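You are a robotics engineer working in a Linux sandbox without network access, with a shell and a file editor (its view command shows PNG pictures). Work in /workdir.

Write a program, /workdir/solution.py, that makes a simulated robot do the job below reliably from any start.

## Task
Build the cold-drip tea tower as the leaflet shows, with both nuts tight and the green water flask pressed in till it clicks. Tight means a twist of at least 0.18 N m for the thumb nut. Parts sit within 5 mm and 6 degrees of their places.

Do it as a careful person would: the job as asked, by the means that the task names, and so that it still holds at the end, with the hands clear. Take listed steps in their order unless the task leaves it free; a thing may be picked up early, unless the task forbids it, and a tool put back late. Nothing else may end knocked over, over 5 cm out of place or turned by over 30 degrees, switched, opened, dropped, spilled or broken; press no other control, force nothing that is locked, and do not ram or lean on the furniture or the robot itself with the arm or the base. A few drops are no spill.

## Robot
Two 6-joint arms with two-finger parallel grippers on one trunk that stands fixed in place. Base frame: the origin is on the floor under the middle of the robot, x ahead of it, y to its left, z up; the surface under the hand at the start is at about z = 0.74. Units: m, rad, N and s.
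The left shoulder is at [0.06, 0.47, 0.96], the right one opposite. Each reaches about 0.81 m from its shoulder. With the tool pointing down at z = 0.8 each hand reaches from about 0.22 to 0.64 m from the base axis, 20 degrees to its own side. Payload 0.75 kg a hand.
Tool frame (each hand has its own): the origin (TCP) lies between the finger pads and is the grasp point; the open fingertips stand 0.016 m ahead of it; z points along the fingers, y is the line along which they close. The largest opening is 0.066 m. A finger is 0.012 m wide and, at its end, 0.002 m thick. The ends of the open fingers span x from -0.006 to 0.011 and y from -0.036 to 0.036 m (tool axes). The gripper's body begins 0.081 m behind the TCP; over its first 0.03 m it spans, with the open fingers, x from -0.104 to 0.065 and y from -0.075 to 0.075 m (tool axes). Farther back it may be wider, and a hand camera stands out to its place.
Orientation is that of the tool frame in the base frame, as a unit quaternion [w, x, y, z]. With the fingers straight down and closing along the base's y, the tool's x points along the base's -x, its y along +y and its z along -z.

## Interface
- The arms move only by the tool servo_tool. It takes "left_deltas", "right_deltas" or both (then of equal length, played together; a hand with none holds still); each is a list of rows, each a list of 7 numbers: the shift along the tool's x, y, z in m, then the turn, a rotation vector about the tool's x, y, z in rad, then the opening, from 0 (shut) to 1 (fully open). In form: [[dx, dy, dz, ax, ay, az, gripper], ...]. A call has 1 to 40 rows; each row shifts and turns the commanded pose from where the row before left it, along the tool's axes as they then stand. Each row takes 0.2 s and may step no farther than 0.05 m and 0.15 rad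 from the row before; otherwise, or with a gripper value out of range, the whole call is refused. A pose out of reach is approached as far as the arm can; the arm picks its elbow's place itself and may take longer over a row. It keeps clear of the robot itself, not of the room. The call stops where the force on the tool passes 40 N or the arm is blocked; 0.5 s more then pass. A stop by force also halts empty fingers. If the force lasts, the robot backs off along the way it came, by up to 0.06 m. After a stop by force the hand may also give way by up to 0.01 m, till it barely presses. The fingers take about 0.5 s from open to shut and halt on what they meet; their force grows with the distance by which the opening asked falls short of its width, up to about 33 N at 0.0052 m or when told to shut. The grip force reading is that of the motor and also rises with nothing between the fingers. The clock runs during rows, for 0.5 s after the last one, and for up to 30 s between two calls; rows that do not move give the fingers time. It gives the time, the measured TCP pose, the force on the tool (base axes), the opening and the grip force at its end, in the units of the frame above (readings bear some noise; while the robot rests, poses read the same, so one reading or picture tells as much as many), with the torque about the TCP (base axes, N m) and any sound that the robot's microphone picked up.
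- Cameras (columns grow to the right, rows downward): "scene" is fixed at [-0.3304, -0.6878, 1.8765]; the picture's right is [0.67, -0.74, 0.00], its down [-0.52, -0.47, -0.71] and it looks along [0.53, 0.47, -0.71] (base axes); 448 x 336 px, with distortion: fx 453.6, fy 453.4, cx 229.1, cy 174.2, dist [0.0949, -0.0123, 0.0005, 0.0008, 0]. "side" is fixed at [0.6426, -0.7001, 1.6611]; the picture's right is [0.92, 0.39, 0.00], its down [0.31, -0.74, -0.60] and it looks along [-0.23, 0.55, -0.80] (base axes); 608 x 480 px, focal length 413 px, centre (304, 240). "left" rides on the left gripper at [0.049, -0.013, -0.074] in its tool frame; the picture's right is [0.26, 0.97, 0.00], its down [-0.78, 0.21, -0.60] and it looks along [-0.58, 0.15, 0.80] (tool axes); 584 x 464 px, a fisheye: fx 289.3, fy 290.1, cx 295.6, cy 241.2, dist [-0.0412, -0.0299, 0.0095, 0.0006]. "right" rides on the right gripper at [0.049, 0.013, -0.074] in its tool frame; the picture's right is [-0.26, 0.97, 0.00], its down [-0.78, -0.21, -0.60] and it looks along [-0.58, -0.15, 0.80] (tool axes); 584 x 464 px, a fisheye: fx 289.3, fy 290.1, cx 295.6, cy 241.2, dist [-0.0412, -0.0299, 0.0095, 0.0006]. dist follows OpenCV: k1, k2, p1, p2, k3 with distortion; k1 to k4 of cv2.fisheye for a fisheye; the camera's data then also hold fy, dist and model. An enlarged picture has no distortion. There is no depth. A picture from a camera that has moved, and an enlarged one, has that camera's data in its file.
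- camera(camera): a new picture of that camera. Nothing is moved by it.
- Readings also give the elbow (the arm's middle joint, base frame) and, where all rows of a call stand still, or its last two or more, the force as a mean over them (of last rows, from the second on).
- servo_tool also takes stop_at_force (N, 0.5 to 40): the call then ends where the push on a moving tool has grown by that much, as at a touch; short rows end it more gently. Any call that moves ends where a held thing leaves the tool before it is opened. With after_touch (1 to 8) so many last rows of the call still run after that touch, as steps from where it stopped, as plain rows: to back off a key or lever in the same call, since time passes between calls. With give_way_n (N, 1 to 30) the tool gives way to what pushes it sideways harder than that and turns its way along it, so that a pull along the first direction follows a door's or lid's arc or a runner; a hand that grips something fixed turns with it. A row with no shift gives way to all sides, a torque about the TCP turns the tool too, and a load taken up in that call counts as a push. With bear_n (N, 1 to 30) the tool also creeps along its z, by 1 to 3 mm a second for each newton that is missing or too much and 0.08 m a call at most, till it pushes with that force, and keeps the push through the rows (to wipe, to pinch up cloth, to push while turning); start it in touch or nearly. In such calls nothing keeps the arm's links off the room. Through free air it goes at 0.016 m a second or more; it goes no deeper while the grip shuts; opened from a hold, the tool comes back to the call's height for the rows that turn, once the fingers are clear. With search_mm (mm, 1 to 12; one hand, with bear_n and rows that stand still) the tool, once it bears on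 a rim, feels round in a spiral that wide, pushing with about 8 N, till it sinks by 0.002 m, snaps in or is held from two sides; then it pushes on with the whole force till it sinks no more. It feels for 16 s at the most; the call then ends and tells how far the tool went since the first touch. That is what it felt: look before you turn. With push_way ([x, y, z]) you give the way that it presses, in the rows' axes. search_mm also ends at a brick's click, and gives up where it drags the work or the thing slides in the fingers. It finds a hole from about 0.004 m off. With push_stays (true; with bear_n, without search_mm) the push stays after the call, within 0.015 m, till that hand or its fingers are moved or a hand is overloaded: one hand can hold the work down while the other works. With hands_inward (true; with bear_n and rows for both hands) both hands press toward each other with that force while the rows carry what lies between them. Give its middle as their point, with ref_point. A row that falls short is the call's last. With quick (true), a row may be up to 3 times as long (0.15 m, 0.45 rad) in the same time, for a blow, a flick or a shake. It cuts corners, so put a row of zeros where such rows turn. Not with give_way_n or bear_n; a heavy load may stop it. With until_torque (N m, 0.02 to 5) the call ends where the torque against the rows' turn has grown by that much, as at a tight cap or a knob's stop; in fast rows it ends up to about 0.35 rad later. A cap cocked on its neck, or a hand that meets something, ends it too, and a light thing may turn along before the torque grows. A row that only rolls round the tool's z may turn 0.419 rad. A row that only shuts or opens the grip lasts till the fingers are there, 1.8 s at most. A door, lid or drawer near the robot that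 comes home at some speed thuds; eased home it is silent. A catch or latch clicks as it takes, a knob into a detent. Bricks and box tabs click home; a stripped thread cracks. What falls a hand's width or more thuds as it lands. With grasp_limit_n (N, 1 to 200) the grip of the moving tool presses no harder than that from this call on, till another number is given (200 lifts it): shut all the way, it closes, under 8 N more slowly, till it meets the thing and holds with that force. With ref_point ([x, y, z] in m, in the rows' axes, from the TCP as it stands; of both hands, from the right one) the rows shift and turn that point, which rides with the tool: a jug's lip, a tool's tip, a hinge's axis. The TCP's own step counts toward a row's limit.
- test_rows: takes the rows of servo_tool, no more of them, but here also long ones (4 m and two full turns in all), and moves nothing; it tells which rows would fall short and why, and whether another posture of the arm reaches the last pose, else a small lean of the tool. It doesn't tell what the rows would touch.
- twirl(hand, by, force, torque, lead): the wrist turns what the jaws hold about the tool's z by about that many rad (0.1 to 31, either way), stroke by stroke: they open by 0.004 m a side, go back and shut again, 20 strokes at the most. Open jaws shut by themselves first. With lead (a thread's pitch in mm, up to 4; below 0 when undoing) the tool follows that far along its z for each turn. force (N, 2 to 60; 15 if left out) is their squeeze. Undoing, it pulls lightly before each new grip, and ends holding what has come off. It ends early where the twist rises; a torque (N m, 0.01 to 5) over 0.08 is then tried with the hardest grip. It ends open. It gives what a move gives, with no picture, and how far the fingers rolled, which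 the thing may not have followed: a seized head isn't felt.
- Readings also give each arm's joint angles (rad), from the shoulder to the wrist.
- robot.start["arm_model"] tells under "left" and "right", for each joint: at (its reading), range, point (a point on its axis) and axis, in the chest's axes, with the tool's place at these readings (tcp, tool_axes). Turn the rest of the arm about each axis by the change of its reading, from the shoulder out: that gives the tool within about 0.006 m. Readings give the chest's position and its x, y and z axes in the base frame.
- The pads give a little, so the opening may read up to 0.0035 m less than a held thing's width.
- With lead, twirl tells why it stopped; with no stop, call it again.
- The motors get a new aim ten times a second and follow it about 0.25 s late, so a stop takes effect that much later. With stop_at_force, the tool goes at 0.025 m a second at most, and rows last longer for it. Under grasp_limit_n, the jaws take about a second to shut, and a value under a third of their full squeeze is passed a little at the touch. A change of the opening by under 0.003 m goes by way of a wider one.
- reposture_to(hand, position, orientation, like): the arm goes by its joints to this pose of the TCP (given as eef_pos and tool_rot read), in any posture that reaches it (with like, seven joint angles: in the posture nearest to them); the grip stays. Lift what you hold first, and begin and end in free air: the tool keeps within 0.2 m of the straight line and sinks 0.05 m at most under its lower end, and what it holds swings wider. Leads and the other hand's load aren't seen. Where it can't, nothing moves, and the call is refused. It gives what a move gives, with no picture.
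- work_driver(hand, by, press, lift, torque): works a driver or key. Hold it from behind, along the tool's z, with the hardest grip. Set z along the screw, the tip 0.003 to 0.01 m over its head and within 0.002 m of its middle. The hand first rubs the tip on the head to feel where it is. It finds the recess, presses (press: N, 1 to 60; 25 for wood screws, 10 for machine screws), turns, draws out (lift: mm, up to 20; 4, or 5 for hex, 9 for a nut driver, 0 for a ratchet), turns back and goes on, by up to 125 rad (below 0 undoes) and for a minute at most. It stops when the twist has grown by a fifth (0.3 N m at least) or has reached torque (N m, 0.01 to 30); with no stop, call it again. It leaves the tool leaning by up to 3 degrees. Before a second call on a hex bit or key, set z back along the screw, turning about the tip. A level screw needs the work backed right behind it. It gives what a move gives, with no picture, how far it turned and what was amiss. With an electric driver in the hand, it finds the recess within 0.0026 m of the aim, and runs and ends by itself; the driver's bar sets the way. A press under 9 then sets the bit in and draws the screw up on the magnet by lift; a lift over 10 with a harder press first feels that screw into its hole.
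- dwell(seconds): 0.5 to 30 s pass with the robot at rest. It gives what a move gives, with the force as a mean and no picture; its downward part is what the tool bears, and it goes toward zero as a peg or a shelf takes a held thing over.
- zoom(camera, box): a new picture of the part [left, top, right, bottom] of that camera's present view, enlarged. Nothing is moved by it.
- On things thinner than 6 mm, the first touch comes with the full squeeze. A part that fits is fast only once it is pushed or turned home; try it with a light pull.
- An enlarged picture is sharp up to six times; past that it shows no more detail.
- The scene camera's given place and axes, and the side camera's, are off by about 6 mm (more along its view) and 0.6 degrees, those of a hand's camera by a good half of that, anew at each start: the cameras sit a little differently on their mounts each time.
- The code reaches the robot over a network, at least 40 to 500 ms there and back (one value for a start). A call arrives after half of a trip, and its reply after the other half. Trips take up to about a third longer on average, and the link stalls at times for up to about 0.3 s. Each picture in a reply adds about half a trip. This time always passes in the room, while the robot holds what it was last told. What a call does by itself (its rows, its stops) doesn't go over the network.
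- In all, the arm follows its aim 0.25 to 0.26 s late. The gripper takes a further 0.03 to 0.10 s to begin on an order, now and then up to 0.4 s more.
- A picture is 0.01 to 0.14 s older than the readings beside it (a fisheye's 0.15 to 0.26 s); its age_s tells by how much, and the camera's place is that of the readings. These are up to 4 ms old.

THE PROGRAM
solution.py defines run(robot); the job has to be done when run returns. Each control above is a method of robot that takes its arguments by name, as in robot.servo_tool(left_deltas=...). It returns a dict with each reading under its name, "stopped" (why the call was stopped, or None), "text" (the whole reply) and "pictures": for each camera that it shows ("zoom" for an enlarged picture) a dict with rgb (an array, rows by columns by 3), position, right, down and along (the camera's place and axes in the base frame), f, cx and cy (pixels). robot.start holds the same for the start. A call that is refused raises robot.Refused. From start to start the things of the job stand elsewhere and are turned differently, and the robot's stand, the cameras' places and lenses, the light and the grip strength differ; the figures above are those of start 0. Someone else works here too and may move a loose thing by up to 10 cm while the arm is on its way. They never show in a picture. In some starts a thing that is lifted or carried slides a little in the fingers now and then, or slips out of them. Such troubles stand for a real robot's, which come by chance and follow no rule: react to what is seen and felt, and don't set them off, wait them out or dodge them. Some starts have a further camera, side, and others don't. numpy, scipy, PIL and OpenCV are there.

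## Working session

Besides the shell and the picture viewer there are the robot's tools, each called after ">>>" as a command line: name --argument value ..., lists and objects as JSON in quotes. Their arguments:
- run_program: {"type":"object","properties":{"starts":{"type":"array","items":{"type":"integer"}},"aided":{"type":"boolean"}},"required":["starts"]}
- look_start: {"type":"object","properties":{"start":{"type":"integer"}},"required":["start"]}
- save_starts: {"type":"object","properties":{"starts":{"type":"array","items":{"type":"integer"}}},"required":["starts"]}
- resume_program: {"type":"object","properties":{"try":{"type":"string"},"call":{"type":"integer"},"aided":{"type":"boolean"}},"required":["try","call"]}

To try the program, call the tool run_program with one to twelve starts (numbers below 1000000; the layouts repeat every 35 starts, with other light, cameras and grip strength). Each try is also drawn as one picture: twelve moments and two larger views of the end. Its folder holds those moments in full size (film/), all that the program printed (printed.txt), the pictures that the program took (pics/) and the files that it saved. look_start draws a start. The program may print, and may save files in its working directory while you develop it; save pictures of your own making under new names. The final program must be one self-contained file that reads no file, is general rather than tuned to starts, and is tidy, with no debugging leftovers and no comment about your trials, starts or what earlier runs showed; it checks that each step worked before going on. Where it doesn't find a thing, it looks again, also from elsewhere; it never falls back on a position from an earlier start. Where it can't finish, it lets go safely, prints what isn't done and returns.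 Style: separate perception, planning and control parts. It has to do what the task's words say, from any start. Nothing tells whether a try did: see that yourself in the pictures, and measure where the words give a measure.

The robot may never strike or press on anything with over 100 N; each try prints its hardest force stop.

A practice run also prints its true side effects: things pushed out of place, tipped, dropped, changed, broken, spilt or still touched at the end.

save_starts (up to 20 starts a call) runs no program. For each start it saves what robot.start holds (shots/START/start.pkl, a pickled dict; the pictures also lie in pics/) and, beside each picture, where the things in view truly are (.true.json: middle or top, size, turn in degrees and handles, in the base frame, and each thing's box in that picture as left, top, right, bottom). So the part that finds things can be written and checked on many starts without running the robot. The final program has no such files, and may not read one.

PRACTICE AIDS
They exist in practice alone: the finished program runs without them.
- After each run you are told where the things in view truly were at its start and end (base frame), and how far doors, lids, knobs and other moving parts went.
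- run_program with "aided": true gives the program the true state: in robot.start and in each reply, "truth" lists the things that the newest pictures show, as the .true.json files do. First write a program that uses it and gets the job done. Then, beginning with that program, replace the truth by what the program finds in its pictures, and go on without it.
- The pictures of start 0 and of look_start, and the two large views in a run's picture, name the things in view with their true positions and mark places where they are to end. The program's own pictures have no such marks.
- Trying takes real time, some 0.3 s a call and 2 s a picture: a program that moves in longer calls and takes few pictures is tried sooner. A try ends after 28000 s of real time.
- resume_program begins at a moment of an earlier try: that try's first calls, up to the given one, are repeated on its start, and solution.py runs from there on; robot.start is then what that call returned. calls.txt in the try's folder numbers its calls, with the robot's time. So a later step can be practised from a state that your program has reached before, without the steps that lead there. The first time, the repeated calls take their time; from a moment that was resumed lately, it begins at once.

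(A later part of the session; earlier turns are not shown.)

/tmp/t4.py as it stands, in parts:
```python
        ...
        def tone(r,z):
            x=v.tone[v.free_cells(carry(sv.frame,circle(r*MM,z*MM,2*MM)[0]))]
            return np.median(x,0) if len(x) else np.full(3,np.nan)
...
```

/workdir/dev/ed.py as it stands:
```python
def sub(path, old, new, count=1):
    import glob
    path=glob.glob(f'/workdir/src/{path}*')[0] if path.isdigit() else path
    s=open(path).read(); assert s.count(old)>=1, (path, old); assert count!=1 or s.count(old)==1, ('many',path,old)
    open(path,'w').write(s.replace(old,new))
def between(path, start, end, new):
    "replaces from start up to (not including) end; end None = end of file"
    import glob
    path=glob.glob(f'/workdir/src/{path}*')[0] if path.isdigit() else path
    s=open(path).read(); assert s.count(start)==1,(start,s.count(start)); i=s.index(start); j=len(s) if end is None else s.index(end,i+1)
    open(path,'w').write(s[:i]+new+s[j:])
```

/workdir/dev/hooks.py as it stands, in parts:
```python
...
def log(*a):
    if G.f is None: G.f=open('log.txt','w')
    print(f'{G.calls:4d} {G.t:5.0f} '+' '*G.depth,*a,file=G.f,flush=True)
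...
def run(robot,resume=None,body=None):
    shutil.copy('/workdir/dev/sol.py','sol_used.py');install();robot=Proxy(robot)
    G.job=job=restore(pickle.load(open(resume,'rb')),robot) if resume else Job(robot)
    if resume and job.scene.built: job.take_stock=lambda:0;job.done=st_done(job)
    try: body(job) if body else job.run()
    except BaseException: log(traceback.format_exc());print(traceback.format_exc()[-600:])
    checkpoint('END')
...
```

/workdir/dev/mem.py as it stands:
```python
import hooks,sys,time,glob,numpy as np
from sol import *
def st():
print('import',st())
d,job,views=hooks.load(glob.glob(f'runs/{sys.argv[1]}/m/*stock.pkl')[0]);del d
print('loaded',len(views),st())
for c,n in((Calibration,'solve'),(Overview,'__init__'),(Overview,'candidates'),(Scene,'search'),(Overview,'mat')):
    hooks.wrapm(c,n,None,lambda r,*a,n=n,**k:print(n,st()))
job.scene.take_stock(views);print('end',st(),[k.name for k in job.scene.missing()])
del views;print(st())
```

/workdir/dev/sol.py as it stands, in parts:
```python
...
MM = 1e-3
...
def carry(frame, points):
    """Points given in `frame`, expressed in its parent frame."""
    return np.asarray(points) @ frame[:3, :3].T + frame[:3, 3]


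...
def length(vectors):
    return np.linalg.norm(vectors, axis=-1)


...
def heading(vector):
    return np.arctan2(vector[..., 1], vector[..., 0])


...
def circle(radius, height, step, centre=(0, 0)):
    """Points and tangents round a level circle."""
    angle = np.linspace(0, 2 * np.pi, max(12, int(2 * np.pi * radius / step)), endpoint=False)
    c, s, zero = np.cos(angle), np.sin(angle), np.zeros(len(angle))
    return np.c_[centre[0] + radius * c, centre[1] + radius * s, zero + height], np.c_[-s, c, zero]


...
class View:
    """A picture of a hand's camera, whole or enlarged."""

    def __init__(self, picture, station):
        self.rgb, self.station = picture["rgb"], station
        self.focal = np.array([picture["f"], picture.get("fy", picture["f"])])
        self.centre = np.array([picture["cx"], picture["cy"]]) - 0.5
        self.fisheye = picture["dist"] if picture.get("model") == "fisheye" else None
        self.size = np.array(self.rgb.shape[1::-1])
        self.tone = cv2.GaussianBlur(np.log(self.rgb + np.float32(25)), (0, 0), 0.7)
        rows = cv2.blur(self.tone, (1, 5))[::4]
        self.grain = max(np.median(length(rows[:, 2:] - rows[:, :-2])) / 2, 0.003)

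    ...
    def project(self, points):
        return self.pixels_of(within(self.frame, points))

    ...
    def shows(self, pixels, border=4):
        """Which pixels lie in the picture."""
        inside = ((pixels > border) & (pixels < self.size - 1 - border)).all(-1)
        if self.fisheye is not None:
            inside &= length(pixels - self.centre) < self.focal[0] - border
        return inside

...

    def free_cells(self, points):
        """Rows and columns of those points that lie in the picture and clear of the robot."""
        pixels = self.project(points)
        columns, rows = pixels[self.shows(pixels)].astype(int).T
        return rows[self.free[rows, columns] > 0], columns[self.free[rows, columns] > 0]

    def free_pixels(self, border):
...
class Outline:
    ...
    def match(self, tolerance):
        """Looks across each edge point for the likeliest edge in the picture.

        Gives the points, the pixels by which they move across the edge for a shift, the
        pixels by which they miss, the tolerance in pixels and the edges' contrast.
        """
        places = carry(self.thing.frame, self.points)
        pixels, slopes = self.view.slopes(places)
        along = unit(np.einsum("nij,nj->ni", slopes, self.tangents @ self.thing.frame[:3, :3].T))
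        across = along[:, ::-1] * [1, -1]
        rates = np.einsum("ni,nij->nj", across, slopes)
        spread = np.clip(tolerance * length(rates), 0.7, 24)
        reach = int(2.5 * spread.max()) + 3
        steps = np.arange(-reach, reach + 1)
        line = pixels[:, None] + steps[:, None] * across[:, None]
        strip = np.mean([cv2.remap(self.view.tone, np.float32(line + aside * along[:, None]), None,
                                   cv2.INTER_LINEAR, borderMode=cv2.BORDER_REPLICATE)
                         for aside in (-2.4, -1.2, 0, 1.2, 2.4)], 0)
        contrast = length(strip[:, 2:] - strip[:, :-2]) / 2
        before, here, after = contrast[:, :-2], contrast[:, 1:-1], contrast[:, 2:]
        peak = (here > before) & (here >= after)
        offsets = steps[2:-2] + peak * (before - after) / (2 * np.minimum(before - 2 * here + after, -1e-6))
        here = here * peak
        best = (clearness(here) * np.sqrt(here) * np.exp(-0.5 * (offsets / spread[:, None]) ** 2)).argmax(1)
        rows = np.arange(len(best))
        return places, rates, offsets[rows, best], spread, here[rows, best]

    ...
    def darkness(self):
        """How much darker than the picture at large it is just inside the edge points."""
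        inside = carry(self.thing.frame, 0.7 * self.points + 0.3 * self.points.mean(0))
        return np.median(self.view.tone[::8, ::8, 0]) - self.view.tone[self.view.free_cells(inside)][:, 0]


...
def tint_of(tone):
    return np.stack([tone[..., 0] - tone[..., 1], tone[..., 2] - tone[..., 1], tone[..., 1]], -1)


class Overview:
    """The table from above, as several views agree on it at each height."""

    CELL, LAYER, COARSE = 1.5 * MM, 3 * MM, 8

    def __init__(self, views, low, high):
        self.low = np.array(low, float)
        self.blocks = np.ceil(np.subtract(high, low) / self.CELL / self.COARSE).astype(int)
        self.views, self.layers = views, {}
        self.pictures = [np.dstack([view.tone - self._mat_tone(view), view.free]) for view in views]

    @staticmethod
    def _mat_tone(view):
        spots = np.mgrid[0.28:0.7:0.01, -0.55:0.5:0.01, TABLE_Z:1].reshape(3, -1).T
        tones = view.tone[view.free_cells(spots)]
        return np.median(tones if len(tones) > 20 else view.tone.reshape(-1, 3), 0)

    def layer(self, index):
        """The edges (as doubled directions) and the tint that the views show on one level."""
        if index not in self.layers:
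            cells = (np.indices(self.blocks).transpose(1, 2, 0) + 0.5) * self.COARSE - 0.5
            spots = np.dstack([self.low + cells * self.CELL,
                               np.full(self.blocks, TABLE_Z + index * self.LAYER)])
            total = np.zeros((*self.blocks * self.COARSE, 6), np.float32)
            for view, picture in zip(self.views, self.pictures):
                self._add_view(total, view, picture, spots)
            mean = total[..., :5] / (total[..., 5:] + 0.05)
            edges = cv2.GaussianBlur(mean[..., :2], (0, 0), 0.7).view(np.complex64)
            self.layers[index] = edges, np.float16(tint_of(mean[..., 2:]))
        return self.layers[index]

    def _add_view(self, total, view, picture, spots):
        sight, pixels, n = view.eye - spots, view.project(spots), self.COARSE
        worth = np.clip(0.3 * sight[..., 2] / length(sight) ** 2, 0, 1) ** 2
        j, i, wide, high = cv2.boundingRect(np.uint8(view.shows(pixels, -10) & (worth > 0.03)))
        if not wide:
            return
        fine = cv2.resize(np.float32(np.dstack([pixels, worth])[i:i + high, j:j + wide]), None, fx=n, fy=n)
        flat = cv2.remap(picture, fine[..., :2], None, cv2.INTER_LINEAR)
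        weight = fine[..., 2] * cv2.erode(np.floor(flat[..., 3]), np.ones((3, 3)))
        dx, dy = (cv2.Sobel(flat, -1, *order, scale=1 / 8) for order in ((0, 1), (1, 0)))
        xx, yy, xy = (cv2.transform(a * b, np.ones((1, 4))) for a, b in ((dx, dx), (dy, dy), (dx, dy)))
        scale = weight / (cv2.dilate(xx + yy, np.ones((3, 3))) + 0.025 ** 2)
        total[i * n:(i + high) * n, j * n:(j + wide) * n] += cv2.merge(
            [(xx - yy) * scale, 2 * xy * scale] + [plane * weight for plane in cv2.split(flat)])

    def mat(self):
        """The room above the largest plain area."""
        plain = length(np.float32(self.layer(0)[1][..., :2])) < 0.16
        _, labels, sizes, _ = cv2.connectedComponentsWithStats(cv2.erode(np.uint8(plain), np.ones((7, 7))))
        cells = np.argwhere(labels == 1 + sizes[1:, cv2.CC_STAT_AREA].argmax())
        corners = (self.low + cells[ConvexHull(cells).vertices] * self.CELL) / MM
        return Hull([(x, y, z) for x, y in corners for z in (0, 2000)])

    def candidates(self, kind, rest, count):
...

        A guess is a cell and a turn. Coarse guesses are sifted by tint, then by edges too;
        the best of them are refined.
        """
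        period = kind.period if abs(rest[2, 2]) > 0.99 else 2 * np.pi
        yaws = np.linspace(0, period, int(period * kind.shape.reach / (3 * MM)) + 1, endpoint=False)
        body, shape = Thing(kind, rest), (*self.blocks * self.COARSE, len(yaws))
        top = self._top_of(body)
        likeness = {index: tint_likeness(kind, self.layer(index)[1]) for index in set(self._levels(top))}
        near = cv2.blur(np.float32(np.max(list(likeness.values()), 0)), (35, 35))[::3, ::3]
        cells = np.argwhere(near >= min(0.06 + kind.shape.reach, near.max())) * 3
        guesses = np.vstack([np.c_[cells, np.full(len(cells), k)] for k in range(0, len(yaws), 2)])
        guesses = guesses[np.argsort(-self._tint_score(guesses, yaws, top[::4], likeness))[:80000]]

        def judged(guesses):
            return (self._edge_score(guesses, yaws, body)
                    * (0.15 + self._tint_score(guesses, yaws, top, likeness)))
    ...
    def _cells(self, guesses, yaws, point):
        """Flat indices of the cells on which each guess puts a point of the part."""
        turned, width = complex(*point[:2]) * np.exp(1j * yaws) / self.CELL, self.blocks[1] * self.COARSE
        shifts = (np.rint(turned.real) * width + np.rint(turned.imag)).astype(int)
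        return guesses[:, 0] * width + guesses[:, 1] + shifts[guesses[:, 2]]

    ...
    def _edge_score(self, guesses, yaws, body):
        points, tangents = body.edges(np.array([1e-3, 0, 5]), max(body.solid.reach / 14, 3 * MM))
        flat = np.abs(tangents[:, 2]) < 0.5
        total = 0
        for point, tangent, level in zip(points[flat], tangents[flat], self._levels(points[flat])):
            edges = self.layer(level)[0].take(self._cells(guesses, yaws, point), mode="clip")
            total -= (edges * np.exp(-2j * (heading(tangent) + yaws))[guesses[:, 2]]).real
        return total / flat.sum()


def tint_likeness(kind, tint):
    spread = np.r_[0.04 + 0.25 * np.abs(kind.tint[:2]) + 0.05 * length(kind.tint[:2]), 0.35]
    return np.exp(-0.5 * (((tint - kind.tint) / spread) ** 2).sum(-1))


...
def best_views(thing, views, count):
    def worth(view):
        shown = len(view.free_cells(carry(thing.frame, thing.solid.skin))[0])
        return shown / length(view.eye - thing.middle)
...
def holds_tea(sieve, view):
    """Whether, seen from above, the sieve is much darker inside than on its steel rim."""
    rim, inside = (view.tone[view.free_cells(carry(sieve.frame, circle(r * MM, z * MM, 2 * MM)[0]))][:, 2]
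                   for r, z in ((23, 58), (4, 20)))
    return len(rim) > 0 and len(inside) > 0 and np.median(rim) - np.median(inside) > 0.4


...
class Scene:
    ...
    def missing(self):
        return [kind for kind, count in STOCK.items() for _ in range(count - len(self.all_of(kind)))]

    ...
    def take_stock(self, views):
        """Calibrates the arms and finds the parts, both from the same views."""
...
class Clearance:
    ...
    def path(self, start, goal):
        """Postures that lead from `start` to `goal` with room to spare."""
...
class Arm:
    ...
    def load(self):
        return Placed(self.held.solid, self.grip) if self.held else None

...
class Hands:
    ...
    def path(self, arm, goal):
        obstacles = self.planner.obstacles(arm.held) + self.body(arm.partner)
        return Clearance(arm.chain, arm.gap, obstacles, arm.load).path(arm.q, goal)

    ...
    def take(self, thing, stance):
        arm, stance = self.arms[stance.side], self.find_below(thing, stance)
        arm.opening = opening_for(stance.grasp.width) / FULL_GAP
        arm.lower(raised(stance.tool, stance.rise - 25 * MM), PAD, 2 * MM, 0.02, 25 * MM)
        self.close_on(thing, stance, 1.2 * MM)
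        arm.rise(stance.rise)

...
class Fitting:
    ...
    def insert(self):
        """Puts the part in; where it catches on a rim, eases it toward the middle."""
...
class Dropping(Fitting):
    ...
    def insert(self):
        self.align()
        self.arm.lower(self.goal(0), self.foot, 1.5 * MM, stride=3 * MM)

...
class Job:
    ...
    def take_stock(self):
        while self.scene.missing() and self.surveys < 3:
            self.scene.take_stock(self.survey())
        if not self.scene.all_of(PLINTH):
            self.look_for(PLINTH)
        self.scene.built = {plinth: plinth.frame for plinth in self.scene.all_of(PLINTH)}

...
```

```bash
cd /workdir; cp -r src /tmp/src_before_mem; cat > /tmp/e.py <<'E'
import sys; sys.path.insert(0,'/workdir/dev')
from ed import *
sub('30','''    """A picture of a hand's camera, whole or enlarged."""
''','''    """A picture of a hand's camera, whole or enlarged. Its tones are the logarithms of its colours."""

    TONE_STEP = np.float32(1 / 4096)
''')
sub('30','''        self.tone = cv2.GaussianBlur(np.log(self.rgb + np.float32(25)), (0, 0), 0.7)
        rows = cv2.blur(self.tone, (1, 5))[::4]
''','''        tone = cv2.GaussianBlur(np.log(self.rgb + np.float32(25)), (0, 0), 0.7)
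        self._tone, rows = np.int16(tone / self.TONE_STEP), cv2.blur(tone, (1, 5))[::4]
''')
sub('30','''    def free_cells(self, points):
        """Rows and columns of those points that lie in the picture and clear of the robot."""
        pixels = self.project(points)
        columns, rows = pixels[self.shows(pixels)].astype(int).T
        return rows[self.free[rows, columns] > 0], columns[self.free[rows, columns] > 0]
''','''    def tones_at(self, pixels):
        return self.TONE_STEP * cv2.remap(self._tone, np.float32(pixels), None, cv2.INTER_LINEAR,
                                          borderMode=cv2.BORDER_REPLICATE)

    def tones_of(self, points):
        """The tones of those points that lie in the picture and clear of the robot."""
        pixels = self.project(points)
        columns, rows = pixels[self.shows(pixels)].astype(int).T
        return self.TONE_STEP * self._tone[rows, columns][self.free[rows, columns] > 0]

    @functools.cached_property
    def usual_tone(self):
        return self.TONE_STEP * np.median(self._tone[::8, ::8], (0, 1))
''')
sub('35','''        strip = np.mean([cv2.remap(self.view.tone, np.float32(line + aside * along[:, None]), None,
                                   cv2.INTER_LINEAR, borderMode=cv2.BORDER_REPLICATE)
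                         for aside in (-2.4, -1.2, 0, 1.2, 2.4)], 0)
''','''        strip = np.mean([self.view.tones_at(line + aside * along[:, None]) for aside in (-2.4, -1.2, 0, 1.2, 2.4)], 0)
''')
sub('35','np.median(self.view.tone[::8, ::8, 0]) - self.view.tone[self.view.free_cells(inside)][:, 0]','self.view.usual_tone[0] - self.view.tones_of(inside)[:, 0]')
sub('35','''    CELL, LAYER, COARSE = 1.5 * MM, 3 * MM, 8
''','''    CELL, LAYER, COARSE = 1.5 * MM, 3 * MM, 8
    STEP = np.float32(1 / 100)
''')
sub('35','''        self.pictures = [np.dstack([view.tone - self._mat_tone(view), view.free]) for view in views]
''','''        self.mat_tones = {view: self._mat_tone(view) for view in views}
''')
sub('35','''        tones = view.tone[view.free_cells(spots)]
        return np.median(tones if len(tones) > 20 else view.tone.reshape(-1, 3), 0)
''','''        tones = view.tones_of(spots)
        return np.float32(np.median(tones, 0) if len(tones) > 20 else view.usual_tone)
''')
sub('35','that the views show on one level."""','that the views show on one level, in STEPs."""')
sub('35','''            for view, picture in zip(self.views, self.pictures):
                self._add_view(total, view, picture, spots)
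            mean = total[..., :5] / (total[..., 5:] + 0.05)
            edges = cv2.GaussianBlur(mean[..., :2], (0, 0), 0.7).view(np.complex64)
            self.layers[index] = edges, np.float16(tint_of(mean[..., 2:]))
''','''            for view in self.views:
                self._add_view(total, view, spots)
            total /= (total[..., 5:] + 0.05) * self.STEP
            planes = cv2.GaussianBlur(total[..., :2], (0, 0), 0.7).reshape(-1, 2), tint_of(total[..., 2:5])
            self.layers[index] = [np.int8(plane.round().clip(-127, 127)) for plane in planes]
''')
sub('35','def _add_view(self, total, view, picture, spots):','def _add_view(self, total, view, spots):')
sub('35','''        flat = cv2.remap(picture, fine[..., :2], None, cv2.INTER_LINEAR)
        weight = fine[..., 2] * cv2.erode(np.floor(flat[..., 3]), np.ones((3, 3)))
''','''        flat = view.tones_at(fine[..., :2])
        free = cv2.remap(view.free, fine[..., :2], None, cv2.INTER_NEAREST)
        weight = fine[..., 2] * cv2.erode(free, np.ones((3, 3)))
''')
sub('35','np.ones((1, 4))','np.ones((1, 3))')
sub('35','''            [(xx - yy) * scale, 2 * xy * scale] + [plane * weight for plane in cv2.split(flat)])
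''','''            [(xx - yy) * scale, 2 * xy * scale]
            + [(plane - tone) * weight for plane, tone in zip(cv2.split(flat), self.mat_tones[view])] + [weight])
''')
sub('35','length(np.float32(self.layer(0)[1][..., :2])) < 0.16','length(self.STEP * self.layer(0)[1][..., :2]) < 0.16')
sub('35','tint_likeness(kind, self.layer(index)[1])','tint_likeness(kind, self.STEP * self.layer(index)[1])')
sub('35','''            edges = self.layer(level)[0].take(self._cells(guesses, yaws, point), mode="clip")
            total -= (edges * np.exp(-2j * (heading(tangent) + yaws))[guesses[:, 2]]).real
        return total / flat.sum()
''','''            edges = np.float32(self.layer(level)[0].take(self._cells(guesses, yaws, point), 0, mode="clip"))
            total -= (edges.view(np.complex64)[:, 0] * np.exp(-2j * (heading(tangent) + yaws))[guesses[:, 2]]).real
        return self.STEP * total / flat.sum()
''')
sub('35','''    return np.exp(-0.5 * (((tint - kind.tint) / spread) ** 2).sum(-1))
''','''    return np.exp((tint - np.float32(kind.tint)) ** 2 @ np.float32(-0.5 / spread ** 2))
''')
sub('40','len(view.free_cells(carry(thing.frame, thing.solid.skin))[0])','len(view.tones_of(carry(thing.frame, thing.solid.skin)))')
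sub('40','view.tone[view.free_cells(carry(sieve.frame, circle(r * MM, z * MM, 2 * MM)[0]))][:, 2]','view.tones_of(carry(sieve.frame, circle(r * MM, z * MM, 2 * MM)[0]))[:, 2]')
E
python /tmp/e.py; grep -n "free_cells" src/*.py; ./p dev/mem.py 026_start5 | awk 'NR<7||NR>16'
```

```text
import rss 89 anon 40 hwm 89 t 0
loaded 24 rss 163 anon 111 hwm 169 t 1
solve rss 201 anon 145 hwm 220 t 5
__init__ rss 201 anon 145 hwm 220 t 6
candidates rss 228 anon 171 hwm 236 t 8
candidates rss 248 anon 190 hwm 248 t 11
candidates rss 247 anon 190 hwm 275 t 18
candidates rss 247 anon 190 hwm 275 t 18
candidates rss 247 anon 190 hwm 275 t 18
search rss 195 anon 137 hwm 275 t 27
__init__ rss 196 anon 137 hwm 275 t 34
mat rss 204 anon 145 hwm 275 t 34
end rss 204 anon 145 hwm 275 t 34 []
rss 203 anon 144 hwm 275 t 34
```

```bash
cd /workdir; cat > dev/restock.py <<'E'
import hooks,sys,time,glob,os,pickle,numpy as np
from sol import *
for f in sorted(glob.glob('runs/02[3-6]*/m/*stock.pkl'))[int(sys.argv[1])::2]:
    d,job,views=hooks.load(f)
    if d['state']['things']: continue
    job.scene.take_stock(views);run=f.split('/m/')[0]
    nxt=sorted(glob.glob(run+'/m/*'))[1];old=pickle.load(open(nxt,'rb'))['state']
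    e=[min((length(t.middle-carry(F,t.solid.middle)) for n,F in old['things'] if n==t.kind.name),default=9) for t in job.scene.things]
    m=job.scene.mat.corners;om=old.get('mat')
    print(run,[k.name for k in job.scene.missing()],f'{max(e)*1e3:.1f}',job.scene.things[np.argmax(e)].kind.name,m.min(0)[:2]*1e3,m.max(0)[:2]*1e3,'' if om is None else (np.r_[m.min(0)-om.min(0),m.max(0)-om.max(0)]*1e3),flush=True)
E
(./q dev/restock.py 0 > /tmp/r0 & ./q dev/restock.py 1 > /tmp/r1; wait); cat /tmp/r0 /tmp/r1 | sed 's/  */ /g'
```

```text
runs/024_start0 [] 0.1 marble plinth [ 231.5 -580. ] [750.5 582.5] 
runs/024_start14 [] 0.7 walnut lid [ 323. -580.] [750.5 582.5] 
runs/024_start3 [] 0.2 walnut lid [ 282.5 -580. ] [750.5 518. ] 
runs/024_start6 [] 0.3 thumb nut [ 320. -580.] [750.5 486.5] 
runs/026_start1 [] 0.2 brass dripper [ 279.5 -580. ] [750.5 582.5] [0. 0. 0. 0. 0. 0.]
runs/026_start16 [] 0.1 tiny dish [ 236. -580.] [750.5 582.5] [0. 0. 0. 0. 0. 0.]
runs/026_start2 [] 0.1 post [ 281. -580.] [750.5 524. ] [0. 0. 0. 0. 0. 0.]
runs/026_start39 [] 0.1 leaf chamber [ 329. -580.] [750.5 524. ] [0. 0. 0. 0. 0. 0.]
runs/026_start49 [] 0.2 glass carafe [ 323. -580.] [750.5 582.5] [0. 0. 0. 0. 0. 0.]
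runs/026_start7 [] 0.2 leaf chamber [ 278. -580.] [750.5 477.5] [0. 0. 0. 0. 0. 0.]
runs/024_start1 [] 0.2 glass carafe [ 279.5 -580. ] [750.5 582.5] 
runs/024_start17 [] 0.2 brass dripper [ 278. -580.] [750.5 582.5] 
runs/024_start5 [] 0.3 brass dripper [ 233. -580.] [750.5 527. ] 
runs/024_start9 [] 0.3 brass dripper [ 231.5 -580. ] [750.5 582.5] 
runs/026_start15 [] 0.2 brass dripper [ 279.5 -580. ] [750.5 521. ] [0. 0. 0. 0. 0. 0.]
runs/026_start17 [] 0.2 thumb nut [ 278. -580.] [750.5 582.5] [0. 0. 0. 0. 0. 0.]
runs/026_start3 [] 0.1 leaf chamber [ 282.5 -580. ] [750.5 518. ] [0. 0. 0. 0. 0. 0.]
runs/026_start41 [] 0.1 walnut lid [ 318.5 -580. ] [750.5 486.5] [0. 0. 0. 0. 0. 0.]
runs/026_start5 [] 0.1 glass carafe [ 233. -580.] [750.5 527. ] [0. 0. 0. 0. 0. 0.]
runs/026_start9 [] 0.2 brass dripper [ 231.5 -580. ] [750.5 582.5] [0. 0. 0. 0. 0. 0.]
```

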